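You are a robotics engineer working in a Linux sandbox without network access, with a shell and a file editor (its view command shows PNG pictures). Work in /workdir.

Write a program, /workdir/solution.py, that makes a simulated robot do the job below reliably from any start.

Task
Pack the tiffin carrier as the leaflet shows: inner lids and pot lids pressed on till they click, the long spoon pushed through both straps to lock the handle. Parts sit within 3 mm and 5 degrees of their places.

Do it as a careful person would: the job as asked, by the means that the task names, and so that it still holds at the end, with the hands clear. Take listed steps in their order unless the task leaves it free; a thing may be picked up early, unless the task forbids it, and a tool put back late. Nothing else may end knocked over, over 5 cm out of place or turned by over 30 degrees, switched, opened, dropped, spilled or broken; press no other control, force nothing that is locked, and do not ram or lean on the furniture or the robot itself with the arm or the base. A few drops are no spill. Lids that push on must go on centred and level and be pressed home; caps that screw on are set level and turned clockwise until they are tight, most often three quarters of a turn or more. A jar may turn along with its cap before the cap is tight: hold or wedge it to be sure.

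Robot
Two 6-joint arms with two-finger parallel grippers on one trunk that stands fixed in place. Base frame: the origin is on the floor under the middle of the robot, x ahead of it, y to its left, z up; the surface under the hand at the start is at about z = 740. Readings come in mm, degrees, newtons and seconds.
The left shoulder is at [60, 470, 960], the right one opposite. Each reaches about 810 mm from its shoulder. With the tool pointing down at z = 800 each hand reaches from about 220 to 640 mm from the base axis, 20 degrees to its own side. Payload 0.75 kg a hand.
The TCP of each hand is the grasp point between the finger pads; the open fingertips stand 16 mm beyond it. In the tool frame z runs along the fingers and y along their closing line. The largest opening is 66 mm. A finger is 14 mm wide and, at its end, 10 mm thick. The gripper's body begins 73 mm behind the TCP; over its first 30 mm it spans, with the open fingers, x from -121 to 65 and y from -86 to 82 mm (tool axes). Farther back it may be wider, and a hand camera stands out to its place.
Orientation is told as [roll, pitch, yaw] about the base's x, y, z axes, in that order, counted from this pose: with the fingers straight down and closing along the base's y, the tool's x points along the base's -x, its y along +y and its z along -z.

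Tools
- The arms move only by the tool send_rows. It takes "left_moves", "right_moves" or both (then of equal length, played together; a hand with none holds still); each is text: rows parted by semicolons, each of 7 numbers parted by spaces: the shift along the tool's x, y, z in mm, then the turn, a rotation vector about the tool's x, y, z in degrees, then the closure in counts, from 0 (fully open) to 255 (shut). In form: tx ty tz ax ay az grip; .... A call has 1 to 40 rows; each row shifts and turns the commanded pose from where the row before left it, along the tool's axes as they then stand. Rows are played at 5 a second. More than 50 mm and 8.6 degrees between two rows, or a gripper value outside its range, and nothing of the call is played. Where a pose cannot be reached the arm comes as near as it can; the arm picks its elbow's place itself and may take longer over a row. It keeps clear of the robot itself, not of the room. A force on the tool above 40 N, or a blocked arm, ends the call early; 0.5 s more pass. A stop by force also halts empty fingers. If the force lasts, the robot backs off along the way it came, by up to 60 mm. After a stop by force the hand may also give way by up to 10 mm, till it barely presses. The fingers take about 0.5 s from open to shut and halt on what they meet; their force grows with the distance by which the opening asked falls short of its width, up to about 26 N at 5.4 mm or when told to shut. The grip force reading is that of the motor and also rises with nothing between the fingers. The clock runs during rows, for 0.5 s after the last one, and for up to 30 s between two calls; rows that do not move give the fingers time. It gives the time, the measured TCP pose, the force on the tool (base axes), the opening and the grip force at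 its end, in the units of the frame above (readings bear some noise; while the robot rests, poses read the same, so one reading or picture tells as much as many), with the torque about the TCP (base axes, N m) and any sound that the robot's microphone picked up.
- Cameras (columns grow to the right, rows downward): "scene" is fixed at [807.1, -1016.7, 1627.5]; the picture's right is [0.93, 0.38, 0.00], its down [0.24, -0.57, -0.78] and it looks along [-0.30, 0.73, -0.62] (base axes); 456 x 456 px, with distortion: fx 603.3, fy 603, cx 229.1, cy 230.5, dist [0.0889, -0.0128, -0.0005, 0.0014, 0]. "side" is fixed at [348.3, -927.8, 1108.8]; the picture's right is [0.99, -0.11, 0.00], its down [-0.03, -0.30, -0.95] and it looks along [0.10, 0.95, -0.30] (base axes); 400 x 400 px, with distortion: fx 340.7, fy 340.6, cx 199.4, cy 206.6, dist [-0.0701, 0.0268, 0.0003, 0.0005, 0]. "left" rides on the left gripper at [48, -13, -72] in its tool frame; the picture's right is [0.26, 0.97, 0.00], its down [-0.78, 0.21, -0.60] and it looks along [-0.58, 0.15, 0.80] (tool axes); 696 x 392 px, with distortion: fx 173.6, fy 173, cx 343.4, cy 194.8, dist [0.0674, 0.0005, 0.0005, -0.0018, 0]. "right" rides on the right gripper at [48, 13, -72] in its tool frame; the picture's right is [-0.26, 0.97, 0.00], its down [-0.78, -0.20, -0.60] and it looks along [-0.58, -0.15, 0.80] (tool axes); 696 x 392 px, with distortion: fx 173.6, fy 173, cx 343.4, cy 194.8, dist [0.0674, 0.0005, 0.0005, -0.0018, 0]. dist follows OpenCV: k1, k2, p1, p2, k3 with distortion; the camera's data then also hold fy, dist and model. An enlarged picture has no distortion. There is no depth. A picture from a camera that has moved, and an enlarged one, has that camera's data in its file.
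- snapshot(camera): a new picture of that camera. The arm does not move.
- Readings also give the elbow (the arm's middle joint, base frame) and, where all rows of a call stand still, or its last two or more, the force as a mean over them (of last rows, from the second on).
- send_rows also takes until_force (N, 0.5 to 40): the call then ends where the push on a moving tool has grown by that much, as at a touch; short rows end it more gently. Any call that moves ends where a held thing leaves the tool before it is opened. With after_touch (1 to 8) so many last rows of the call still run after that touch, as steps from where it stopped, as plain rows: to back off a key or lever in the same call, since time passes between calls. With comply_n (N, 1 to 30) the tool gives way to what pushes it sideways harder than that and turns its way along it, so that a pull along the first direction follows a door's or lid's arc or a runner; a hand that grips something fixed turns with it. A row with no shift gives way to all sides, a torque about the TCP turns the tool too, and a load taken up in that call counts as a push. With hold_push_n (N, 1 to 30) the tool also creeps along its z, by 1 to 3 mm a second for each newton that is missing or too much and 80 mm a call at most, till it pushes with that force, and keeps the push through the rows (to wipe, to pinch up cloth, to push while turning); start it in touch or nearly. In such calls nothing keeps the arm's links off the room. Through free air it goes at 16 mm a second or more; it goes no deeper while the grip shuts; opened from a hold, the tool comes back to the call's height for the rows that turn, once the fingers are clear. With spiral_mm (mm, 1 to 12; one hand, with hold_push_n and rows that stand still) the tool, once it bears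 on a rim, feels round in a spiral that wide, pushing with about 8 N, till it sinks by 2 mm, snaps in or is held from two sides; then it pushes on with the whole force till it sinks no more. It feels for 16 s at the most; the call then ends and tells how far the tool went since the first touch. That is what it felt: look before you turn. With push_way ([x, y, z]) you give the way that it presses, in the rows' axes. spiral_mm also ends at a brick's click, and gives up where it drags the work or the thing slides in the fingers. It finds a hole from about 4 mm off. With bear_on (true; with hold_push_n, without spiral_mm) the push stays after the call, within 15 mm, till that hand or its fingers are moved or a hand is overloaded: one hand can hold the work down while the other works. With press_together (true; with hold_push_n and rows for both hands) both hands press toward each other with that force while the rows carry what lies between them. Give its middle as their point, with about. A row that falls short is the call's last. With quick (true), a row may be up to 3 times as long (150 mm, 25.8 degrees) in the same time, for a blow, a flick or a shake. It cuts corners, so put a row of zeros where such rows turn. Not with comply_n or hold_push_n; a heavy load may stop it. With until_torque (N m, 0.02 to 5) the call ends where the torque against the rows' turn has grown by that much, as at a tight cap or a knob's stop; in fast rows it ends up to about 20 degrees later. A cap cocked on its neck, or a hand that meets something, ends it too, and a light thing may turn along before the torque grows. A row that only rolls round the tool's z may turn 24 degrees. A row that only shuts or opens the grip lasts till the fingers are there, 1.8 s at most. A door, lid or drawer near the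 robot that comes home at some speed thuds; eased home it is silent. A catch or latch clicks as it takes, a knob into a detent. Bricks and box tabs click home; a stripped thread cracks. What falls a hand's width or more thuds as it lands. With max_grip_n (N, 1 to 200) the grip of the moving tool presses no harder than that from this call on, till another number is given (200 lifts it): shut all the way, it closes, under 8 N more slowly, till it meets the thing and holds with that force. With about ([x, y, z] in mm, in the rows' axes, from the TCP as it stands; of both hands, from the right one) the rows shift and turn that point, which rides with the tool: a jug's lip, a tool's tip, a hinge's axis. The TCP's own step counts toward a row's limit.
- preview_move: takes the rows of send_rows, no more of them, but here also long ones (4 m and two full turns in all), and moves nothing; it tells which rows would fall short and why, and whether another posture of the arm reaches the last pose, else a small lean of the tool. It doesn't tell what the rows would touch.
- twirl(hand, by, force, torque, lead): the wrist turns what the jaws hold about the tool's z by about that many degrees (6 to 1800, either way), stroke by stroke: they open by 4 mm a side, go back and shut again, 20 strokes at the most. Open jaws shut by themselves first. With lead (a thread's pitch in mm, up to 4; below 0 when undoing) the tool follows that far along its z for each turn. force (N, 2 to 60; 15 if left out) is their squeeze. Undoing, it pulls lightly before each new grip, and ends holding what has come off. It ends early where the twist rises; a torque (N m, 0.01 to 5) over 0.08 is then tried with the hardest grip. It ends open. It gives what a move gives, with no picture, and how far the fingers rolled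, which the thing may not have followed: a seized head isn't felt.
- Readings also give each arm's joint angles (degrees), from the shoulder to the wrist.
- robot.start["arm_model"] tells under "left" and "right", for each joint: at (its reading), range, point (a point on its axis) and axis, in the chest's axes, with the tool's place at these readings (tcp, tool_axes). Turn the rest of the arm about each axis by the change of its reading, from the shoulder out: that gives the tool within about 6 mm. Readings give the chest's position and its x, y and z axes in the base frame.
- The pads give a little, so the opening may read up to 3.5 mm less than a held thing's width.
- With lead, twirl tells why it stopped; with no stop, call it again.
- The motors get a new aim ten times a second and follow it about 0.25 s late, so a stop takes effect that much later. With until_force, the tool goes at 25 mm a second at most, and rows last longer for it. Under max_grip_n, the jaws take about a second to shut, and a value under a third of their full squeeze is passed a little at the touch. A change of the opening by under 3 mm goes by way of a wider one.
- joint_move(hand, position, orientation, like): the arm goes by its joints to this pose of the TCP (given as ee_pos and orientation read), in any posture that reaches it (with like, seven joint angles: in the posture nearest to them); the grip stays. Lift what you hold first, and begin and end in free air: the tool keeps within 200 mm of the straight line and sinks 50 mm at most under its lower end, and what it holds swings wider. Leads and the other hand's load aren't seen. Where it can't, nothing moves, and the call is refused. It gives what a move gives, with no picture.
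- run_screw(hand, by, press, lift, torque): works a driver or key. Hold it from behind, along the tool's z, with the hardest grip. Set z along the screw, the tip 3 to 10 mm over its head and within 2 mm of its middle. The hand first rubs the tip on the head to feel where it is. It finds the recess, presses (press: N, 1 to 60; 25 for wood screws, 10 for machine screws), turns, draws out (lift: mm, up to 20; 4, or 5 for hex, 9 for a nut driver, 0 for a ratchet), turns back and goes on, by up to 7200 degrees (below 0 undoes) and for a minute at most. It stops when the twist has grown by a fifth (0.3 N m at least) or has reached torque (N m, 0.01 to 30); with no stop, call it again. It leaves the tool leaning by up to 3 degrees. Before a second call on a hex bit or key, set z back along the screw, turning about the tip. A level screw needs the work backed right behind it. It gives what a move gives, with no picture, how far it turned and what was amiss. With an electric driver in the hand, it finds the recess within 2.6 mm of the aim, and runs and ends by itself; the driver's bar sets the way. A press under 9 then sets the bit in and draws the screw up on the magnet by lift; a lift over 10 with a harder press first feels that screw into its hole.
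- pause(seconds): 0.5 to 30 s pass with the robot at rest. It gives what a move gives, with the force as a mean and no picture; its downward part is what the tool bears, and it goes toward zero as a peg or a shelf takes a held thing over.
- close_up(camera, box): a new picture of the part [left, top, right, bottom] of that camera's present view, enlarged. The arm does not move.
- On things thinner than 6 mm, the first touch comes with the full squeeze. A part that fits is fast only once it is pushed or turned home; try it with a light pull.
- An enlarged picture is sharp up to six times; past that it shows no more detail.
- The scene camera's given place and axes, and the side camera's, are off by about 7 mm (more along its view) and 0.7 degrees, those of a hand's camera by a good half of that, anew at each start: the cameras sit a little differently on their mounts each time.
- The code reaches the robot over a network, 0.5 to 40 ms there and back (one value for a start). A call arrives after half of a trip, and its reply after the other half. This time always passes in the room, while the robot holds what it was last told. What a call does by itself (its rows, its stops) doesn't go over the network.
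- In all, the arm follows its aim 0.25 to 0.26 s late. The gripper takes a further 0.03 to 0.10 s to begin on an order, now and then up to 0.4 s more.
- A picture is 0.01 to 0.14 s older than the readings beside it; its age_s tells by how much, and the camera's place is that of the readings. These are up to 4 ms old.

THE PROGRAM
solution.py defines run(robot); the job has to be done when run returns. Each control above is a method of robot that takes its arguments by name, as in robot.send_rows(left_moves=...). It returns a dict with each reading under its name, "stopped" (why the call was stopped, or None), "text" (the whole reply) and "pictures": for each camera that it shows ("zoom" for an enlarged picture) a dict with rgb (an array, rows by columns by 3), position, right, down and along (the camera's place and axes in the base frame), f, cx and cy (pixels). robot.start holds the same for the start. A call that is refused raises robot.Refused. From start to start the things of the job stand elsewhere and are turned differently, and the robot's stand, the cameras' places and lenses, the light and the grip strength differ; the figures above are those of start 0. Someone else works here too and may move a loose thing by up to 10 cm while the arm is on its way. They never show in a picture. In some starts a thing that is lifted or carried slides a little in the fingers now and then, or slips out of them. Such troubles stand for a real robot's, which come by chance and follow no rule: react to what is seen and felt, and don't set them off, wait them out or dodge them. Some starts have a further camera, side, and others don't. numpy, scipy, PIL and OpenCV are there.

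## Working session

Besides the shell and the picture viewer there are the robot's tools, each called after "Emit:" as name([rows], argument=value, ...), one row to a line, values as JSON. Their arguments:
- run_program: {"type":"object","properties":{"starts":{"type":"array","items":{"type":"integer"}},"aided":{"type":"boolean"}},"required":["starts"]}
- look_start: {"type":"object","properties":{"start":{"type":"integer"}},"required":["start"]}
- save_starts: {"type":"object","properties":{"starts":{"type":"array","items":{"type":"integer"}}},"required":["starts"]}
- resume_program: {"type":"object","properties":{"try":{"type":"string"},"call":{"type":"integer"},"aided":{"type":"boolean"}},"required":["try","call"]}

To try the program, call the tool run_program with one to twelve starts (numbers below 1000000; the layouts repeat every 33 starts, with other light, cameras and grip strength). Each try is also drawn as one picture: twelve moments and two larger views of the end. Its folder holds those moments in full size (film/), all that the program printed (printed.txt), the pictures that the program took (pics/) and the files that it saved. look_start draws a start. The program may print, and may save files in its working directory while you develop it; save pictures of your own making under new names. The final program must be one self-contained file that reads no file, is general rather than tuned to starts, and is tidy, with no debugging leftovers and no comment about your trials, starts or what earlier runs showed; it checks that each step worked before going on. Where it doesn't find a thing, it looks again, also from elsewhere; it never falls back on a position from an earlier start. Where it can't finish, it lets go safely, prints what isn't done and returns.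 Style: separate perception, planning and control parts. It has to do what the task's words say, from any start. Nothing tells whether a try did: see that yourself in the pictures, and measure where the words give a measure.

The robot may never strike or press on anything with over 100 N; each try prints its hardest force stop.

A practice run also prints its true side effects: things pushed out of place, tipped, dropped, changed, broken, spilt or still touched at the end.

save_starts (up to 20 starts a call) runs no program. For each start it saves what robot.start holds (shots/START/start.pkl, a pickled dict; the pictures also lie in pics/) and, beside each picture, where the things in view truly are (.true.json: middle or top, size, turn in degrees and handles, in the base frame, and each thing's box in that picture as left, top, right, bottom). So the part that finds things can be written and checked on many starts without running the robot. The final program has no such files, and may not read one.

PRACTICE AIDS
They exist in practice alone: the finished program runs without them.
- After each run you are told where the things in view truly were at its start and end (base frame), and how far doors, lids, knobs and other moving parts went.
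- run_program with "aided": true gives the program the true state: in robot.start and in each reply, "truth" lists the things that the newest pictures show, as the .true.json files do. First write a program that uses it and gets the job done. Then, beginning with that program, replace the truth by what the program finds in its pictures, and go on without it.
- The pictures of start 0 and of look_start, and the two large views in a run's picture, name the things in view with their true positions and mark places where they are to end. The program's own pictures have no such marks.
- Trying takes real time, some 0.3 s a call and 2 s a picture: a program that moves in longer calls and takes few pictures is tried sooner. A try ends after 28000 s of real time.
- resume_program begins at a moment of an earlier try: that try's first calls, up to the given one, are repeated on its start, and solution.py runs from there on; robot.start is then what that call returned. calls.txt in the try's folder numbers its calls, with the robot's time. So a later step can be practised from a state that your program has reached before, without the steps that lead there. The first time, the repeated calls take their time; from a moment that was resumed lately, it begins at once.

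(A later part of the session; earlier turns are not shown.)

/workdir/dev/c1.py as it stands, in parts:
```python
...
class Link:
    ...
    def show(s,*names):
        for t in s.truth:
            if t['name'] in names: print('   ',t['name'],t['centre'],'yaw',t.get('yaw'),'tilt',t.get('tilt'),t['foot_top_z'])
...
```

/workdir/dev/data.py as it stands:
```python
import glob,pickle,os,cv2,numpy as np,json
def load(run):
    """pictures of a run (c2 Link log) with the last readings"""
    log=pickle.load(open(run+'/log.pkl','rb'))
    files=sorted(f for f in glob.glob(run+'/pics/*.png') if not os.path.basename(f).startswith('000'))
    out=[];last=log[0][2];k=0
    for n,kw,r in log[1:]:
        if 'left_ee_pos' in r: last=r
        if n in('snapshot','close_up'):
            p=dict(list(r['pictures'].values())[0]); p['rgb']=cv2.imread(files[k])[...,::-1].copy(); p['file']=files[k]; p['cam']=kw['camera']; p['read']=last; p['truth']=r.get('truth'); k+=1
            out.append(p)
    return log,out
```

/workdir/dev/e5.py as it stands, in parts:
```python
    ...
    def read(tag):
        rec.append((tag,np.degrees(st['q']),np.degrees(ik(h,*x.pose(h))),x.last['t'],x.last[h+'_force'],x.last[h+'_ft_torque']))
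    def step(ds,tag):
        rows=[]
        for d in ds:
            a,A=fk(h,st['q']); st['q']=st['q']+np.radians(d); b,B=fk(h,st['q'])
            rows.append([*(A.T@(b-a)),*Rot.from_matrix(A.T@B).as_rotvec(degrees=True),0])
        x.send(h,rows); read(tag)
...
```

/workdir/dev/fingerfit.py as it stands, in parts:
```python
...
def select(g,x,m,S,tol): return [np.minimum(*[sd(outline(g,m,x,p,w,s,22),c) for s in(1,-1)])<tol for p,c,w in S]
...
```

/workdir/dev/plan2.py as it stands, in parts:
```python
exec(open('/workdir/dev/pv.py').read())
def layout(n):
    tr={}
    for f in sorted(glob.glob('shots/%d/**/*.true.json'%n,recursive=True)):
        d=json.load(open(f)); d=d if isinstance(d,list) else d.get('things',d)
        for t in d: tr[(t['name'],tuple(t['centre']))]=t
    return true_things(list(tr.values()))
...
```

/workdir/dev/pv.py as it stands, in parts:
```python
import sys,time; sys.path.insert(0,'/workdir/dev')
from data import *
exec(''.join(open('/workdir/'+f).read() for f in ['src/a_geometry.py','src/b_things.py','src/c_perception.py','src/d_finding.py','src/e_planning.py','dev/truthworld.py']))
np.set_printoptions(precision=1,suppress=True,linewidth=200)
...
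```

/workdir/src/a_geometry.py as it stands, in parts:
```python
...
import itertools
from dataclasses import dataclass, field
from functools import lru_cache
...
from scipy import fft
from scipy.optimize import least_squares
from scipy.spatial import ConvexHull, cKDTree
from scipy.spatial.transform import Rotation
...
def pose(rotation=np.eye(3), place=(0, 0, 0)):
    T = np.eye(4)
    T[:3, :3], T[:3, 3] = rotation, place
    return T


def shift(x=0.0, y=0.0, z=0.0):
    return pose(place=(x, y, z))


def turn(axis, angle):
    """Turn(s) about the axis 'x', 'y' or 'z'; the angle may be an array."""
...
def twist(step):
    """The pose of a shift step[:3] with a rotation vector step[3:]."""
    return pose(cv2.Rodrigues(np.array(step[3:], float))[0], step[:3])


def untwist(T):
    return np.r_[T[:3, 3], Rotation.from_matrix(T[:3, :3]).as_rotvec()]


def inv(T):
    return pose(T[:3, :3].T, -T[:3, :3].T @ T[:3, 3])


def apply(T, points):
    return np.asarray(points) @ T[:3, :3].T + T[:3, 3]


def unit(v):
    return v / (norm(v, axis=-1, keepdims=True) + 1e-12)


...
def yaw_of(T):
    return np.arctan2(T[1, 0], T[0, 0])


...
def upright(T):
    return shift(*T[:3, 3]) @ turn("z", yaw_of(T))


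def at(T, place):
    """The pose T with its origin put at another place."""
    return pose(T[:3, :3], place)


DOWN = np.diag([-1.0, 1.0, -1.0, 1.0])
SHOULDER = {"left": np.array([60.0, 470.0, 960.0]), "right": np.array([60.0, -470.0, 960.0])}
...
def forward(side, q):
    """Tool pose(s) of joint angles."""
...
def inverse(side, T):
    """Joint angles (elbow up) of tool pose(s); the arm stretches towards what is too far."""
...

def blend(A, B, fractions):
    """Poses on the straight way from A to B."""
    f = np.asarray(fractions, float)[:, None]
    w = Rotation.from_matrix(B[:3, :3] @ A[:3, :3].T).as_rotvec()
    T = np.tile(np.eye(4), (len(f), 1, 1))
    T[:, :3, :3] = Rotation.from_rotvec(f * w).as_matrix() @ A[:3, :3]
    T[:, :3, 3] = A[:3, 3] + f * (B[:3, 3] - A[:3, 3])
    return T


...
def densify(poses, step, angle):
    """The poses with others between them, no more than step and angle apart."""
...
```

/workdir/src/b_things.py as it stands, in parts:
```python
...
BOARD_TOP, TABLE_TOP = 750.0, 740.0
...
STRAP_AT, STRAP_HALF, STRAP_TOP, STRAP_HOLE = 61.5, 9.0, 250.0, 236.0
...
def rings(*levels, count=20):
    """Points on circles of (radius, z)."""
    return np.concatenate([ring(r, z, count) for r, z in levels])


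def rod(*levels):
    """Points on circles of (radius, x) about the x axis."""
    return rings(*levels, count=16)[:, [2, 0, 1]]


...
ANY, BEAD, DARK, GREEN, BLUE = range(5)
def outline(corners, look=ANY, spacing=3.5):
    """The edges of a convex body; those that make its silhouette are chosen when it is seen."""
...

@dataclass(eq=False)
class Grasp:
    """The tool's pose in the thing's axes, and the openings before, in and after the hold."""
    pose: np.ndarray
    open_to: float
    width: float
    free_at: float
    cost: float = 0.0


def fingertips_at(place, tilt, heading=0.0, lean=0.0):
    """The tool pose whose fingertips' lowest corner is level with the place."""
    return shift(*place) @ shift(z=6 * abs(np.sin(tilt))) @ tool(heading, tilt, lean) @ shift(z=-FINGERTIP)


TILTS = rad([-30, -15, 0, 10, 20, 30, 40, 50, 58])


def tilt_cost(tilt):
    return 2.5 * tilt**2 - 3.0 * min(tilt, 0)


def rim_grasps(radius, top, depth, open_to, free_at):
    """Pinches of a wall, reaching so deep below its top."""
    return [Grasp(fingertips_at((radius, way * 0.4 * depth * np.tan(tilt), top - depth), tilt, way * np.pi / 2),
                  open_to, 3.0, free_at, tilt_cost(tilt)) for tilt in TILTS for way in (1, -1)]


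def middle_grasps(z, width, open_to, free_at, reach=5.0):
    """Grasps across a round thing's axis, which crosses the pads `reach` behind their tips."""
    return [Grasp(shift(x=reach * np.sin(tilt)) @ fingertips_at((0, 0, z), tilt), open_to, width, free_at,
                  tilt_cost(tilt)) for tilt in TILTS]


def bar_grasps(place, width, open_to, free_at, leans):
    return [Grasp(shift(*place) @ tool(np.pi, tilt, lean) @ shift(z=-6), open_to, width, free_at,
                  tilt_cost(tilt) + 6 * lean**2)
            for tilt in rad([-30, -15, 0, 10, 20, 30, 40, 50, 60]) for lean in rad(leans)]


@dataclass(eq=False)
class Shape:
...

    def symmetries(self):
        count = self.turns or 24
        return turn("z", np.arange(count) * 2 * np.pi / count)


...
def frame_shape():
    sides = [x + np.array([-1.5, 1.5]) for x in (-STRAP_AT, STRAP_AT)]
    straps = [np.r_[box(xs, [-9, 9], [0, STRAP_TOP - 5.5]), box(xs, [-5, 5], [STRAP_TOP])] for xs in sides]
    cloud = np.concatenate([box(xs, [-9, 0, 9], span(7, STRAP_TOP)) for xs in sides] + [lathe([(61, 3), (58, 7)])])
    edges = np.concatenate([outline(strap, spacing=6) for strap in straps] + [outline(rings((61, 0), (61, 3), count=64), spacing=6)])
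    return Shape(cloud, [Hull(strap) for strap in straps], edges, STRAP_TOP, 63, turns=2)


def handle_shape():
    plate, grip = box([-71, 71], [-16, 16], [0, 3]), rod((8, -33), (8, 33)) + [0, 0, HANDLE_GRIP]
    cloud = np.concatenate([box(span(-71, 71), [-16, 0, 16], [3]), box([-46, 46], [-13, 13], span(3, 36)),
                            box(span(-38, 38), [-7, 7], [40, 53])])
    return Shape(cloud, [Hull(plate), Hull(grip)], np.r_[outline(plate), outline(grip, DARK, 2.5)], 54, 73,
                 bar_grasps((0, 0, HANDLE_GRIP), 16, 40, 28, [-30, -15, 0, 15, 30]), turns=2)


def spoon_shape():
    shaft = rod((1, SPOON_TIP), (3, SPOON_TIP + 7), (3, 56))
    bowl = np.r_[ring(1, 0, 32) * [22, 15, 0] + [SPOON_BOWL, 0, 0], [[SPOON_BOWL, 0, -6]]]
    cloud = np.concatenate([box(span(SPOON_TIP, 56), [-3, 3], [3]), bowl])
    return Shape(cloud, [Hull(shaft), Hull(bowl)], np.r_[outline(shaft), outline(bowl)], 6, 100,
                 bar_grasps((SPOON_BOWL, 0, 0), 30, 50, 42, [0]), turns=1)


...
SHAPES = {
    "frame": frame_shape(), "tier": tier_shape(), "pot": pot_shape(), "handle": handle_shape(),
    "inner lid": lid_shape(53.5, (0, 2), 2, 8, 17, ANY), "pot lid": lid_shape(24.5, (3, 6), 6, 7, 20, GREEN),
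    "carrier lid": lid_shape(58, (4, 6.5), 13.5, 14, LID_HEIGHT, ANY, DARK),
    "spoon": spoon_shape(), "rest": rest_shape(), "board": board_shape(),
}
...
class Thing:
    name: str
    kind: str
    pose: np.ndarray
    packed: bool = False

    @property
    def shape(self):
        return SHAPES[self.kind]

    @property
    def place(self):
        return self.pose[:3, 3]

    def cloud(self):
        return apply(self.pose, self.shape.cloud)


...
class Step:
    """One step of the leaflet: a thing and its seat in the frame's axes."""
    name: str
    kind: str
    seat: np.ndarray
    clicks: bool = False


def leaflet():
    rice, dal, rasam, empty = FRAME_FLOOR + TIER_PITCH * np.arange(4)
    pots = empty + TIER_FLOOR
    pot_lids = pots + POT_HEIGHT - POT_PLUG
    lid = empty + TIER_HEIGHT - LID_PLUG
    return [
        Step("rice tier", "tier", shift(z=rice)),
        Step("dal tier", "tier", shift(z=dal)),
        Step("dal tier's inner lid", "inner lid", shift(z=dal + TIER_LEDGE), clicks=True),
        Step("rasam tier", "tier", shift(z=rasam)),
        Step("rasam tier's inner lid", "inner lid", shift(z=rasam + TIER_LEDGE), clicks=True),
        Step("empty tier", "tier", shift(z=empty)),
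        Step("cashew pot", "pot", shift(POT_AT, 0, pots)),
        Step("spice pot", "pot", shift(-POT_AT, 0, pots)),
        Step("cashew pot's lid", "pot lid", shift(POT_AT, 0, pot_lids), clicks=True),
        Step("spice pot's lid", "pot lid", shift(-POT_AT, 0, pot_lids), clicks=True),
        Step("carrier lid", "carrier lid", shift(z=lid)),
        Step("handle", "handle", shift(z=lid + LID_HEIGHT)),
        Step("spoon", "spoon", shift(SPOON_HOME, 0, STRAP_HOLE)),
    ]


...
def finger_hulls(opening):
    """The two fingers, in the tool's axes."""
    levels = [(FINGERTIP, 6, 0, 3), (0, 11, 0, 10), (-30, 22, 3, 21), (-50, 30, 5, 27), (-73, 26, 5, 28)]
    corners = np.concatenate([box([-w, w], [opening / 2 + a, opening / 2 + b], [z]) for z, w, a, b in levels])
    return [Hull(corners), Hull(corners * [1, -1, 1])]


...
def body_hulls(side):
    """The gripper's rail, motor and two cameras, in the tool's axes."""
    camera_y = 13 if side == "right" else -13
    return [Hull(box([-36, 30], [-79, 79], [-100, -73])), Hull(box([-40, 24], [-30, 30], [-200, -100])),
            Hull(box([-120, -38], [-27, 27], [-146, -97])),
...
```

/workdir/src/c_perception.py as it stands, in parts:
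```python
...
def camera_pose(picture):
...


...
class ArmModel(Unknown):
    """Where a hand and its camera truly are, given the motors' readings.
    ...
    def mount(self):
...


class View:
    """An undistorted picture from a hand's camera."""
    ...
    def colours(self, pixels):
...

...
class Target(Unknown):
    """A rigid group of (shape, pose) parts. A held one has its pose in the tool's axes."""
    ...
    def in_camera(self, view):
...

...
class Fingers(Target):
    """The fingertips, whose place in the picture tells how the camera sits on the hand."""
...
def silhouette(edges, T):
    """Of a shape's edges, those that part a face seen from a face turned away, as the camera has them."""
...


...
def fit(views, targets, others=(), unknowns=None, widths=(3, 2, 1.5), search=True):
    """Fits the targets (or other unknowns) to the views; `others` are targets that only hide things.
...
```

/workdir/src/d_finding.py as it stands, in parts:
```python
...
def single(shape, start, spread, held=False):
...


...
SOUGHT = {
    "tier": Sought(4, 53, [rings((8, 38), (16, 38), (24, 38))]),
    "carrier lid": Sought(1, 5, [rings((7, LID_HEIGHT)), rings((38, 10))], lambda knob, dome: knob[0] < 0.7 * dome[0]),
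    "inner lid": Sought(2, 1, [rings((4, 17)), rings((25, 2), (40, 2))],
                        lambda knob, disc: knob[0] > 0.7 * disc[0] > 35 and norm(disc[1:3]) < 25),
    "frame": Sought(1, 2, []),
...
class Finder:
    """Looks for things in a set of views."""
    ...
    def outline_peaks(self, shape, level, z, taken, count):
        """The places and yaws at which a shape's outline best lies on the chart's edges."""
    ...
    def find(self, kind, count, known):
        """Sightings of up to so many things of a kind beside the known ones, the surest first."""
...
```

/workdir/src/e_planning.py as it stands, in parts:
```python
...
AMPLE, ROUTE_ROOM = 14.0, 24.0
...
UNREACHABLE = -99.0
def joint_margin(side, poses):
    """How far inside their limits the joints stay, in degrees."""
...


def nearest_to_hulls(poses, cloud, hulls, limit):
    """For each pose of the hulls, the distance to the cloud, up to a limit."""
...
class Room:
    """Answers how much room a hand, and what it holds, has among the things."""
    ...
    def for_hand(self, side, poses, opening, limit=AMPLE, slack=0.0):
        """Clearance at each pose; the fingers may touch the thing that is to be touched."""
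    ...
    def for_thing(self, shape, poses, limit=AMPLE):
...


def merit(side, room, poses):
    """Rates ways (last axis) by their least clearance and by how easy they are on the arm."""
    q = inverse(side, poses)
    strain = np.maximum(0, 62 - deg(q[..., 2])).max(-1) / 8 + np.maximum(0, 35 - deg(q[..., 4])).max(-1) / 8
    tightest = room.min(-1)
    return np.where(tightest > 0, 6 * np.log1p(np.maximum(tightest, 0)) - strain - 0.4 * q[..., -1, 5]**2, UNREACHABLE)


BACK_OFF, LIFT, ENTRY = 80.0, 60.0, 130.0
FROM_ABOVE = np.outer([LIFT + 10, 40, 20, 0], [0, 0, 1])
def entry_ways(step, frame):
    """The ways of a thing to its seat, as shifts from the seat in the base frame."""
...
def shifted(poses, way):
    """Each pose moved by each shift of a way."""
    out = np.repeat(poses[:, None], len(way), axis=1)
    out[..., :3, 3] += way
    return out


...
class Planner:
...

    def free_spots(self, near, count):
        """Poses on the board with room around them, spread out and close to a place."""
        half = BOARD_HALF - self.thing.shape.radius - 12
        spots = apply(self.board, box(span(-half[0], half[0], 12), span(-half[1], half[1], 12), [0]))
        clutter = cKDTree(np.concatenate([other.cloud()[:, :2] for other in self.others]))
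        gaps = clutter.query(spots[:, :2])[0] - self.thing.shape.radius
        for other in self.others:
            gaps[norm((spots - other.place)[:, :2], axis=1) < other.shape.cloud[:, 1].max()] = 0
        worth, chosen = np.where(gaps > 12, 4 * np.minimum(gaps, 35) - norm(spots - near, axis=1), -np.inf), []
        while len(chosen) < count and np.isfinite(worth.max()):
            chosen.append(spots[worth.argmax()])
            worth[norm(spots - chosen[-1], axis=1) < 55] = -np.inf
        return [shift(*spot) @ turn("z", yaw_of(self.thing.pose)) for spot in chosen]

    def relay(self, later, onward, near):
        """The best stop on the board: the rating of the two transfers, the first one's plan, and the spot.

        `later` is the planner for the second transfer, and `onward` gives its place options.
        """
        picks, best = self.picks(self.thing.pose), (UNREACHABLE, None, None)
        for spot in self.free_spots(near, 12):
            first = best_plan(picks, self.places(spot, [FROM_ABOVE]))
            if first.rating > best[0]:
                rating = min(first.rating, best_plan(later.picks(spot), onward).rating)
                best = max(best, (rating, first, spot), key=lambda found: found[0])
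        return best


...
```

```bash
cd /workdir && cat > /tmp/t.py <<'E'
__name__='x'; exec(open('/workdir/dev/plan2.py').read())
for n,k in ((5,7),(7,7),(23,7)):
    things,B=layout(n); fr=[t for t in things if t.kind=='frame'][0]
    if fr.pose[:3,0]@(SHOULDER['right']-fr.place)<0: fr.pose=fr.pose@turn('z',np.pi)
    L=leaflet()
    for st in L[:k+1]:
        th=[t for t in things if not t.packed and t.kind==st.kind and (t.name==st.name or 'lid' in st.kind)][0]
        if st is not L[k]: th.pose=fr.pose@st.seat; th.packed=True
    room=Room(things,B,th); seat=fr.pose@st.seat; print(n,seat[:3,3])
    for side in('left','right'):
      for tl in (0,10,15,20,30,40,50):
        res=[]
        for way in(1,-1):
            g=fingertips_at((23,way*.4*11*np.tan(rad(tl)),14),rad(tl),way*np.pi/2)
            T=seat@turn('z',rad(np.arange(0,360,5)))@g
            for w in entry_ways(st,fr.pose):
                W=shifted(T,w); F=W.reshape(-1,4,4); c=np.minimum(nearest_to_hulls(F,room.cloud,finger_hulls(9),14.),nearest_to_hulls(F,room.cloud,body_hulls(side),14.)).reshape(W.shape[:2]); jm=joint_margin(side,W)
                for i in range(len(T)): res.append((min(c[i].min(),jm[i].min()),c[i].min(),c[i,-3:].min(),jm[i].min(),jm[i,-3:].min(),deg(np.arctan2(-T[i,0,1],T[i,1,1]))))
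        print('  ',side,tl,np.array(max(res)[1:]),'| last part only',np.array(max(res,key=lambda r:min(r[2],r[4]))[1:]))
E
python3 /tmp/t.py
```

```text
5 [465.   96.7 906. ]
   left 0 [  0.5   0.5   3.   10.  100. ] | last part only [  4.1   4.1  -1.1   6.7 -65. ]
   left 10 [  5.2   5.2  17.2  22.3 -45. ] | last part only [  5.2   5.2  17.2  22.3 -45. ]
   left 15 [  3.4   3.4  24.9  29.4 -40. ] | last part only [  3.4   3.4  24.9  29.4 -40. ]
   left 20 [  1.9   1.9  32.4  36.5 -40. ] | last part only [  1.9   1.9  32.4  36.5 -40. ]
   left 30 [ -1.5  -1.5  26.3  26.3 -25. ] | last part only [ -1.5  -1.5  26.3  26.3 -25. ]
   left 40 [-2.4 -2.4 14.2 18.6 25. ] | last part only [-2.4 -2.4 14.2 18.6 25. ]
   left 50 [-5.9 -5.9 12.8 16.7 30. ] | last part only [-5.9 -5.9 12.8 16.7 30. ]
   right 0 [  5.4   5.4 -24.7 -24.7 130. ] | last part only [ -2.3  -2.3 -24.7 -24.7  -0. ]
   right 10 [  9.1   9.1 -24.7 -24.7  60. ] | last part only [ -2.3  -2.3 -24.7 -24.7  -0. ]
   right 15 [  7.9   7.9 -24.7 -24.7  60. ] | last part only [ -2.3  -2.3 -24.7 -24.7  -0. ]
   right 20 [  6.6   6.6 -24.7 -24.7  60. ] | last part only [ -2.3  -2.3 -24.7 -24.7  -0. ]
   right 30 [  4.2   4.2 -24.7 -24.7  95. ] | last part only [ -3.1  -3.1 -24.7 -24.7  -0. ]
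   right 40 [-5.5 -5.5 -5.2  2.1 30. ] | last part only [ -2.4  -2.4 -10.6  -1.5  25. ]
   right 50 [-5.9 -5.9 15.9 18.8 30. ] | last part only [-5.9 -5.9 15.9 18.8 30. ]
7 [465.   46.7 906. ]
   left 0 [  5.4   5.4 -24.7 -24.7 130. ] | last part only [  -7.1   -7.1  -24.7  -12.1 -135. ]
   left 10 [ -0.4  -0.4  -2.4   5.7 -60. ] | last part only [  4.1   4.1  -5.5   3.5 -50. ]
   left 15 [  3.4   3.4   6.4  12.7 -40. ] | last part only [  3.4   3.4   6.4  12.7 -40. ]
   left 20 [  1.9   1.9  17.2  22.2 -40. ] | last part only [  1.9   1.9  17.2  22.2 -40. ]
   left 30 [ -1.5  -1.5  27.8  31.8 -25. ] | last part only [ -1.5  -1.5  27.8  31.8 -25. ]
   left 40 [-2.7 -2.7 10.4 15.1 10. ] | last part only [-2.7 -2.7 10.4 15.1 10. ]
   left 50 [-6.7 -6.7 14.1 17.9 30. ] | last part only [-6.7 -6.7 14.1 17.9 30. ]
   right 0 [  5.4   5.4 -24.7 -24.7 130. ] | last part only [ -2.3  -2.3 -24.7 -24.7  -0. ]
   right 10 [  9.1   9.1 -24.7 -24.7  60. ] | last part only [ -2.3  -2.3 -24.7 -24.7  -0. ]
   right 15 [  7.9   7.9 -24.7 -24.7  60. ] | last part only [ -2.3  -2.3 -24.7 -24.7  -0. ]
   right 20 [  6.6   6.6 -24.7 -24.7  60. ] | last part only [ -2.3  -2.3 -24.7 -24.7  -0. ]
   right 30 [-0.3 -0.3  0.8  7.5 75. ] | last part only [ 2.6  2.6 -4.6  3.3 85. ]
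   right 40 [-2.4 -2.4 19.5 23.5 25. ] | last part only [-2.4 -2.4 19.5 23.5 25. ]
   right 50 [-5.9 -5.9 11.3 11.3 30. ] | last part only [-5.9 -5.9 11.3 11.3 30. ]
23 [452.7  -2.9 906. ]
   left 0 [  5.4   5.4 -24.7 -24.7  38. ] | last part only [ -2.3  -2.3 -24.7 -24.7 -92. ]
   left 10 [  9.1   9.1 -24.7 -24.7  28. ] | last part only [ -2.3  -2.3 -24.7 -24.7 -92. ]
   left 15 [ -3.8  -3.8 -12.8  -1.2 -27. ] | last part only [ -1.9  -1.9 -13.4  -1.4 -22. ]
   left 20 [  1.2   1.2   1.1   8.2 -12. ] | last part only [  1.2   1.2   1.1   8.2 -12. ]
   left 30 [  1.1   1.1  19.1  23.6 -12. ] | last part only [  1.1   1.1  19.1  23.6 -12. ]
   left 40 [ -2.4  -2.4  15.2  15.2 -67. ] | last part only [ -2.4  -2.4  15.2  15.2 -67. ]
   left 50 [ -5.9  -5.9  -1.5  -1.5 -62. ] | last part only [ -5.9  -5.9  -1.5  -1.5 -62. ]
   right 0 [  5.4   5.4 -24.7 -24.7  38. ] | last part only [ -2.3  -2.3 -24.7 -24.7 -92. ]
   right 10 [  9.1   9.1 -24.7 -24.7 -32. ] | last part only [ -4.5  -4.5 -24.7 -19.3  18. ]
   right 15 [-3.1 -3.1 -6.8  2.5 73. ] | last part only [ -0.2  -0.2 -24.7  -0.4   8. ]
   right 20 [1.2 1.2 3.  9.7 8. ] | last part only [  1.2   1.2 -24.7   9.7   8. ]
   right 30 [ 1.1  1.1 19.4 23.9  8. ] | last part only [  1.1   1.1 -24.7  23.9   8. ]
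   right 40 [-2.4 -2.4 13.  13.  63. ] | last part only [ -2.4  -2.4 -24.7  13.   63. ]
   right 50 [-5.9 -5.9 -4.4 -4.4 58. ] | last part only [-5.9 -5.9 -4.4 -4.4 58. ]
```

```bash
cd /workdir && python3 - <<'E'
s=open('src/b_things.py').read()
s=s.replace('''    def symmetries(self):
        count = self.turns or 24
''','''    def symmetries(self, samples=24):
        count = self.turns or samples
''')
s=s.replace("TILTS = rad([-30, -15, 0, 10, 20, 30, 40, 50, 58])","TILTS = rad([-30, -15, 0, 8, 15, 22, 30, 40, 50, 58])")
s=s.replace('''    edges = np.concatenate([outline(strap, spacing=6) for strap in straps] + [outline(rings((61, 0), (61, 3), count=64), spacing=6)])
''','''    bore = rod((4.65, 0))
    holes = [np.c_[bore + [x, 0, STRAP_HOLE], np.tile([face, 0, 0], (len(bore), 1)), -unit(bore), np.full(len(bore), ANY)]
             for xs in sides for x, face in zip(xs, (-1, 1))]
    foot = outline(rings((61, 0), (61, 3), count=64), spacing=6)
    edges = np.concatenate([outline(strap, spacing=6) for strap in straps] + holes + [foot])
''')
s=s.replace('''    packed: bool = False

    @property
    def shape''','''    packed: bool = False
    clicked: bool = False

    @property
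    def shape''')
s=s.replace('''def bar_grasps(place, width, open_to, free_at, leans):''','''def bar_grasps(place, width, open_to, free_at, tilts, leans):''').replace("for tilt in rad([-30, -15, 0, 10, 20, 30, 40, 50, 60]) for lean","for tilt in tilts for lean")
s=s.replace("16, 40, 28, [-30, -15, 0, 15, 30])","16, 40, 28, TILTS, [-30, -15, 0, 15, 30])").replace("30, 50, 42, [0])","30, 50, 42, TILTS[2:-2], [0])")
s=s.replace('''    clicks: bool = False
''','''    clicks: bool = False
    onto: str = None
''').replace('''pot_lids), clicks=True),
        Step("spice''','''pot_lids), True, "cashew pot"),
        Step("spice''').replace('''pot_lids), clicks=True),''','''pot_lids), True, "spice pot"),''').replace("TIER_LEDGE), clicks=True)","TIER_LEDGE), True)")
s=s.replace('''"""One step of the leaflet: a thing and its seat in the frame's axes."""''','''"""One step of the leaflet: a thing, its seat in the frame's axes, and the loose thing it goes `onto`."""''')
open('src/b_things.py','w').write(s)

s=open('src/e_planning.py').read()
a=s.index('@dataclass\nclass Options'); b=s.index('    def free_spots')
s=s[:a]+'''@dataclass
class Options:
    """A hand's poses for each turn of a thing, with their ratings and the ways that lead to them."""
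    poses: np.ndarray
    ratings: np.ndarray
    ways: np.ndarray


def pick_options(room, side, lying_at, shape, grasp):
    """Options to take a thing from the table: in along the fingers, and out upwards."""
    grasped = lying_at @ shape.symmetries() @ grasp.pose
    ways = -np.array([BACK_OFF, 45, 20, 0])[:, None] * grasped[:, None, :3, 2]
    poses = np.concatenate([shifted(grasped, FROM_ABOVE[:2]), shifted(grasped, ways)], axis=1)
    clearance = room.for_hand(side, poses.reshape(-1, 4, 4), grasp.open_to).reshape(poses.shape[:2])
    return Options(grasped, merit(side, clearance, poses), ways)


def place_options(room, side, seat, shape, hold, opening, ways):
    """Options to bring a thing to a seat; the hold is the tool's pose in the thing's axes."""
    seated = seat @ shape.symmetries(72 if shape is SHAPES["pot"] else 24) @ hold
    ratings = []
    for way in ways:
        poses = shifted(seated, way)
        clearance = room.for_hand(side, poses.reshape(-1, 4, 4), opening).reshape(poses.shape[:2])
        crowding = AMPLE - room.for_thing(shape, shifted(seat[None], way[:1])[0])[0]
        ratings.append(merit(side, clearance, poses) - crowding / 2)
    return Options(seated, np.max(ratings, axis=0), np.array(ways)[np.argmax(ratings, axis=0)])


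@dataclass
class Plan:
    """Takes a thing to a seat with one hand; `pick` and `place` are the tool's poses."""
    rating: float = UNREACHABLE
    side: str = None
    grasp: Grasp = None
    pick: np.ndarray = None
    pick_way: np.ndarray = None
    place: np.ndarray = None
    place_way: np.ndarray = None


def best_plan(picks, places):
    """The best match of pick options, keyed by (side, grasp), with the options that `places` gives for these."""
    best = Plan()
    for (side, grasp), pick in picks.items():
        if pick.ratings.max() > UNREACHABLE / 2:
            place = places(side, grasp)
            swing = np.abs(inverse(side, pick.poses)[:, None, 5] - inverse(side, place.poses)[None, :, 5])
            weaker, stronger = (f(pick.ratings[:, None], place.ratings) for f in (np.minimum, np.maximum))
            total = np.where(weaker > UNREACHABLE / 2, 1.2 * weaker + 0.8 * stronger - grasp.cost - 0.5 * swing, UNREACHABLE)
            i, j = np.unravel_index(total.argmax(), total.shape)
            if total[i, j] > best.rating:
                best = Plan(total[i, j], side, grasp, pick.poses[i], pick.ways[i], place.poses[j], place.ways[j])
    return best


class Planner:
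    """Plans the transfers of one thing among the others as they lie."""

    def __init__(self, things, board, thing):
        self.others, self.board, self.thing = [other for other in things if other is not thing], board, thing
        self.room = Room(things, board, thing)
        self.holds = list(itertools.product(SHOULDER, thing.shape.grasps))

    def picks(self, lying_at):
        thing = replace(self.thing, pose=lying_at)
        room = Room(self.others + [thing], self.board, thing)
        return {(side, grasp): pick_options(room, side, lying_at, thing.shape, grasp) for side, grasp in self.holds}

    def picks_in_carrier(self, ways):
        return {(side, grasp): place_options(self.room, side, self.thing.pose, self.thing.shape, grasp.pose,
                                             grasp.free_at + 3, ways) for side, grasp in self.holds}

    def places(self, seat, ways):
        @lru_cache(maxsize=None)
        def options(side, grasp):
            return place_options(self.room, side, seat, self.thing.shape, grasp.pose, grasp.free_at, ways)
        return options

'''+s[b:]
s=s.replace("(UNREACHABLE, None, None)\n","(UNREACHABLE, Plan(), None)\n")
s=s.replace("np.where(tightest > 0, 6 * np.log1p(np.maximum(tightest, 0))","np.where(tightest > -1, 6 * np.log(np.maximum(tightest, -1) + 1.3)")
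open('src/e_planning.py','w').write(s)
s=open('src/a_geometry.py').read()
s=s.replace("import dataclass, field","import dataclass, field, replace").replace("from scipy.optimize import least_squares\n","")
s=s.replace('''DOWN = np.diag''','''def levelled(T, like):
    """The pose T turned the shortest way till its z runs along that of another pose."""
    axis = np.cross(T[:3, 2], like[:3, 2])
    return at(twist(np.r_[0, 0, 0, unit(axis) * np.arctan2(norm(axis), T[:3, 2] @ like[:3, 2])]) @ T, T[:3, 3])


UP = np.array([0.0, 0.0, 1.0])
DOWN = np.diag''')
s=s.replace('''def blend(A, B''','''def jacobian(side, q, point):
    """How a point that rides with the tool moves with each joint."""
    local = inv(forward(side, q)) @ np.r_[point, 1]
    return ((forward(side, q + 1e-5 * np.eye(6)) @ local)[:, :3] - point).T / 1e-5


def blend(A, B''')
open('src/a_geometry.py','w').write(s)
s=open('dev/pv.py').read().replace("from data import *","from data import *\nfrom scipy.optimize import least_squares")
open('dev/pv.py','w').write(s)
E
cat >> src/d_finding.py <<'E'


FILLINGS = {
    "tier": [("rasam tier", lambda c: c[1] - 0.3 * c[2]), ("dal tier", lambda c: c[2]),
             ("rice tier", lambda c: c[3]), ("empty tier", lambda c: 0)],
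    "pot": [("cashew pot", lambda c: c[0] - 1.5 * c[1] + 3 * c[3]), ("spice pot", lambda c: 0)],
}


def named(kind, sightings, known):
    """Things of the sightings; tiers and pots are told apart by what they hold: red, yellow, grainy or pale."""
    left, things = list(sightings), []
    for name, likeness in FILLINGS.get(kind, ()):
        if all(thing.name != name for thing in known):
            things.append(Thing(name, kind, left.pop(np.argmax([likeness(s.colours[0]) for s in left])).pose))
    return things + [Thing(kind, kind, sighting.pose) for sighting in left]


def follow(views, parts, start, spread, others, held=False, pivot=(0, 0, 0)):
    """The pose near a start at which the parts show in the views, or None; a second try looks farther."""
    for scales in ((1,), (2.5, 1)):
        T = start
        for scale in scales:
            target = Target(parts, T, scale * np.array(spread, float), held, pivot)
            fit(views, [target], others)
            T = target.pose()
        if target.seen >= 20 and target.agreement > 0.6:
            return T
    return None


class Table:
    """What is known of the board and the things. The carrier is the frame with all that is packed."""

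    def __init__(self, board):
        self.board, self.things = board, []

    def called(self, name):
        return next(thing for thing in self.things if thing.name == name)

    @property
    def frame(self):
        return self.called("frame")

    def blockers(self, *apart):
        return [single(thing.shape, thing.pose, np.zeros(6)) for thing in self.things if thing not in apart]

    def take_stock(self, views):
        """Finds all that is not packed anew; returns the kinds of which some were not found."""
        finder, missing = Finder(views, self.board), []
        known = [thing for thing in self.things if thing.packed]
        if known and self.see_carrier(views) is None and not self.search_carrier(finder):
            missing.append("frame")
        for kind, sought in SOUGHT.items():
            count = sought.count - sum(thing.kind == kind for thing in known)
            sightings = finder.find(kind, count, known) if count else []
            if len(sightings) == count:
                known += named(kind, sightings, known)
            else:
                missing.append(kind)
        self.things = known
        if "frame" not in missing and not self.frame.packed:
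            flip = self.frame.pose[:3, 0] @ (SHOULDER["right"] - self.frame.place) < 0
            self.frame.pose, self.frame.packed = upright(self.frame.pose) @ turn("z", np.pi * flip), True
        return missing

    def refine(self, views):
        """Fits the arms' models again, together with all the things."""
        models = list({view.model.side: view.model for view in views}.values())
        targets = [single(thing.shape, thing.pose, [2, 2, 0.5, 0.5, 0.5, 1]) for thing in self.things]
        board = single(SHAPES["board"], self.board, [3, 3, 0, 0, 0, 0.5])
        fit(views, [*targets, board, Fingers()], unknowns=[*targets, board, *models], widths=(2.5, 1.5), search=False)
        self.board = board.pose()
        for thing, target in zip(self.things, targets):
            thing.pose = target.pose()

    def move_carrier(self, T):
        change = T @ inv(self.frame.pose)
        for thing in self.things:
            if thing.packed:
                thing.pose = change @ thing.pose

    def carrier_parts(self, *apart):
        return [(thing.shape, inv(self.frame.pose) @ thing.pose) for thing in self.things if thing.packed and thing not in apart]

    def see_carrier(self, views, *apart, held=(), spread=(3, 3, 2, 0.4, 0.4, 1.5)):
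        """Brings the carrier's pose up to date, as this hand sees it; returns it, or None."""
        parts = self.carrier_parts(*apart)
        top = max(part[2, 3] + shape.height * (shape is not SHAPES["frame"]) for shape, part in parts)
        others = [*held, *self.blockers(*(thing for thing in self.things if thing.packed and thing not in apart))]
        start = at(upright(self.frame.pose), [*apply(self.frame.pose, top * UP)[:2], BOARD_TOP])
        T = follow(views, parts, start, spread, others, pivot=top * UP)
        if T is not None:
            self.move_carrier(T)
        return T

    def search_carrier(self, finder):
        """Looks for the carrier all over the board, by its topmost rim."""
        parts = self.carrier_parts()
        shape, part = max((p for p in parts if p[0] in (SHAPES["frame"], SHAPES["tier"])), key=lambda p: p[1][2, 3])
        level = SOUGHT["tier" if shape is SHAPES["tier"] else "frame"].level
        for _, place, _ in finder.outline_peaks(shape, level, BOARD_TOP + part[2, 3] + level, [], 5):
            for swing in rad([0, 20, -20, 40, -40]):
                start = shift(*place, BOARD_TOP) @ turn("z", yaw_of(self.frame.pose) + swing)
                T = follow(finder.views, parts, start, [3, 3, 1, 0.3, 0.3, 6], [])
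                if T is not None:
                    self.move_carrier(T)
                    return True
        return False

    def see(self, views, thing, spread, held=()):
        """Brings a thing's pose up to date; tells whether it showed where it should be."""
        T = follow(views, [(thing.shape, np.eye(4))], thing.pose, np.array(spread) * [1, 1, 1, 1, 1, thing.shape.turns > 0],
                   [*held, *self.blockers(thing)], pivot=thing.shape.height * UP / 2)
        if T is not None:
            thing.pose = T
        return T is not None

    def gone(self, view, near, reach):
        """The loose things near a place that are well in a view but do not show."""
        gone = []
        for thing in self.things:
            if not thing.packed and norm((thing.place - near)[:2]) < reach + thing.shape.radius:
                target = single(thing.shape, thing.pose, [2.5, 2.5, 1.5, 1, 1, 1])
                fit([view], [target], self.blockers(thing))
                if target.seen > 0.6 * len(silhouette(thing.shape.edges, target.in_camera(view))) and target.agreement < 0.35:
                    gone.append(thing)
        return gone
E
cat > src/f_control.py <<'E'


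# ======================================================================================
# Control: one arm
# ======================================================================================

class Mishap(Exception):
    """Something did not go as planned."""


class Link:
    """The robot, with its newest readings and the sounds since they were last cleared."""

    def __init__(self, robot):
        self.robot, self.readings, self.sounds = robot, robot.start, ""

    def play(self, side, rows):
        try:
            self.readings = self.robot.send_rows(**{side + "_moves": ";".join(rows)})
        except self.robot.Refused as refusal:
            raise Mishap(f"a move was refused ({refusal})")
        self.sounds += str(self.readings.get("heard") or "")
        return self.readings["stopped"]

    def picture(self, side, box):
        return self.robot.close_up(camera=side, box=[int(edge) for edge in box])["pictures"]["zoom"]

    def tool(self, side):
        attitude = Rotation.from_euler("xyz", self.readings[side + "_orientation"], degrees=True).as_matrix()
        return pose(attitude @ DOWN[:3, :3], self.readings[side + "_ee_pos"])


def paced(keys, speed):
    """One pose a row along a path, at no more than `speed` mm a row, and slowly at its ends and corners."""
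    poses = densify(keys, 1.0, rad(0.3))
    steps = np.diff(poses[:, :3, 3], axis=0)
    turns = np.arccos(np.clip((np.einsum("nij,nij->n", poses[1:, :3, :3], poses[:-1, :3, :3]) - 1) / 2, -1, 1))
    lengths = np.maximum(np.maximum(norm(steps, axis=1), 280 * turns), 1e-6)
    along = np.r_[0, np.cumsum(lengths)]
    limits = np.full(len(along), float(speed))
    limits[[0, -1]] = min(4, speed)
    real = np.nonzero(norm(steps, axis=1) > 0.05)[0]
    kinks = norm(np.diff(unit(steps[real]), axis=0), axis=1)
    limits[real[1:]] = np.clip(6 / (kinks + 1e-6), min(4, speed), speed)
    speeds = np.sqrt((limits**2 + 14 * np.abs(along[:, None] - along)).min(1))
    times = np.r_[0, np.cumsum(2 * lengths / (speeds[1:] + speeds[:-1]))]
    count = max(1, int(np.ceil(times[-1] - 0.01)))
    return poses[np.minimum(np.searchsorted(times, np.arange(1, count + 1) * times[-1] / count - 1e-9), len(times) - 1)]


class Arm:
    """Moves one hand to true poses, making up for its soft joints' sag and play, and takes its pictures."""
    PLAY = rad([0.15, 0.7, 0.45, 0.15, 0.2, 0.15])
    STIFFNESS = deg([2000, 4500, 2300, 900, 1200, 300])

    def __init__(self, link, side):
        self.link, self.side, self.lens = link, side, link.robot.start["pictures"][side]
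        self.model = ArmModel(side, inv(link.tool(side)) @ camera_pose(self.lens))
        self.command, self.sag, self.lead, self.closure = self.joints, np.zeros(6), np.zeros(6), 0
        self.aimed = self.joints

    @property
    def joints(self):
        return inverse(self.side, self.link.tool(self.side))

    @property
    def pose(self):
        return self.model.tool(self.joints)

    @property
    def width(self):
        return self.link.readings[self.side + "_grip_width"]

    def send(self, commands):
        poses = forward(self.side, np.array([self.command, *commands]))
        steps = [untwist(inv(A) @ B) for A, B in zip(poses[:-1], poses[1:])]
        rows = [" ".join(f"{v:.4f}" for v in (*step[:3], *deg(step[3:]))) + f" {self.closure}" for step in steps]
        for first in range(0, len(rows), 40):
            stopped = self.link.play(self.side, rows[first:first + 40])
            if stopped:
                self.command = self.aimed = self.joints
                raise Mishap(stopped)
            self.command = commands[min(first + 40, len(rows)) - 1]

    def drive(self, path):
        """Runs through joint angles, leading each joint by its play in the way that it turns."""
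        commands = []
        for q in path:
            change = q - self.aimed
            self.lead = self.lead + np.clip(np.abs(change) / rad(0.12), 0, 1) * (np.sign(change) * self.PLAY - self.lead)
            self.aimed = q
            commands.append(q + self.lead + self.sag)
        self.send(commands)

    def move(self, *poses, speed=32):
        """Moves through free air, and learns from where the hand ends how the joints sag."""
        self.aimed = begun = self.joints
        self.lead = np.clip(self.command - begun - self.sag, -self.PLAY, self.PLAY)
        self.sag = self.command - begun - self.lead
        self.drive(self.model.joints(paced([self.pose, *poses], speed)))
        turned = np.abs(self.joints - begun)
        gain = np.select([turned > rad(3), turned > rad(0.15)], [0.8, 0.4], 0.25)
        self.sag = self.sag + gain * (self.aimed - self.joints)

    def glide(self, goal, way, distances):
        """Closes in on a pose by short moves, each of which mends the sideways error of the last."""
        for distance in distances:
            self.move(shift(*way * distance) @ goal, speed=4)

    def bear(self, goals, force, point):
        """Goes through poses while in touch with something, bearing on a point with a force (N)."""
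        q = self.model.joints(goals[0])
        give = force @ jacobian(self.side, q, point) / self.STIFFNESS
        path = [self.aimed]
        for aim in self.model.joints(np.array(goals)) + give:
            size = norm(forward(self.side, aim)[:3, 3] - forward(self.side, path[-1])[:3, 3])
            path += list(np.linspace(path[-1], aim, int(size / 2.5) + 2)[1:])
        self.drive(path[1:])

    def grip(self, opening):
        self.closure = int(round(np.interp(opening, [0, 10, 17, 33, 49, 66], [255, 220, 190, 128, 64, 0])))
        self.send([self.command])

    def snap(self, points=None):
        """A picture, enlarged on some points as far as they allow."""
        size = np.array(self.lens["rgb"].shape[1::-1])
        low, high = np.zeros(2), size
        if points is not None:
            seen = apply(inv(self.pose @ self.model.mount()), points)
            seen = seen[(seen[:, 2] > 20) & (np.abs(seen[:, :2]) < [1.7, 1.05] * seen[:, 2:]).all(1)]
            if len(seen):
                lens = np.array([[self.lens["f"], 0, self.lens["cx"]], [0, self.lens["fy"], self.lens["cy"]], [0, 0, 1]])
                pixels = cv2.projectPoints(seen, np.zeros(3), np.zeros(3), lens, np.array(self.lens["dist"], float))[0][:, 0]
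                half = size / 2 * np.clip(((np.ptp(pixels, axis=0) + 26) / size).max(), 0.25, 1)
                middle = np.clip((pixels.min(0) + pixels.max(0)) / 2, half, size - half)
                low, high = middle - half, middle + half
        return self.link.picture(self.side, [*low, *high])

    def look(self, points=None):
        return View(self.snap(points), self.model, max(self.width, 0))
E
python3 - <<'E'
s=open('/workdir/src/e_planning.py').read()
s=s.replace('''    """Each pose moved by each shift of a way."""''','''    """Each pose moved by each shift of a way, or of a way of its own."""''')
open('/workdir/src/e_planning.py','w').write(s)
E
```

```text
(no output)
```

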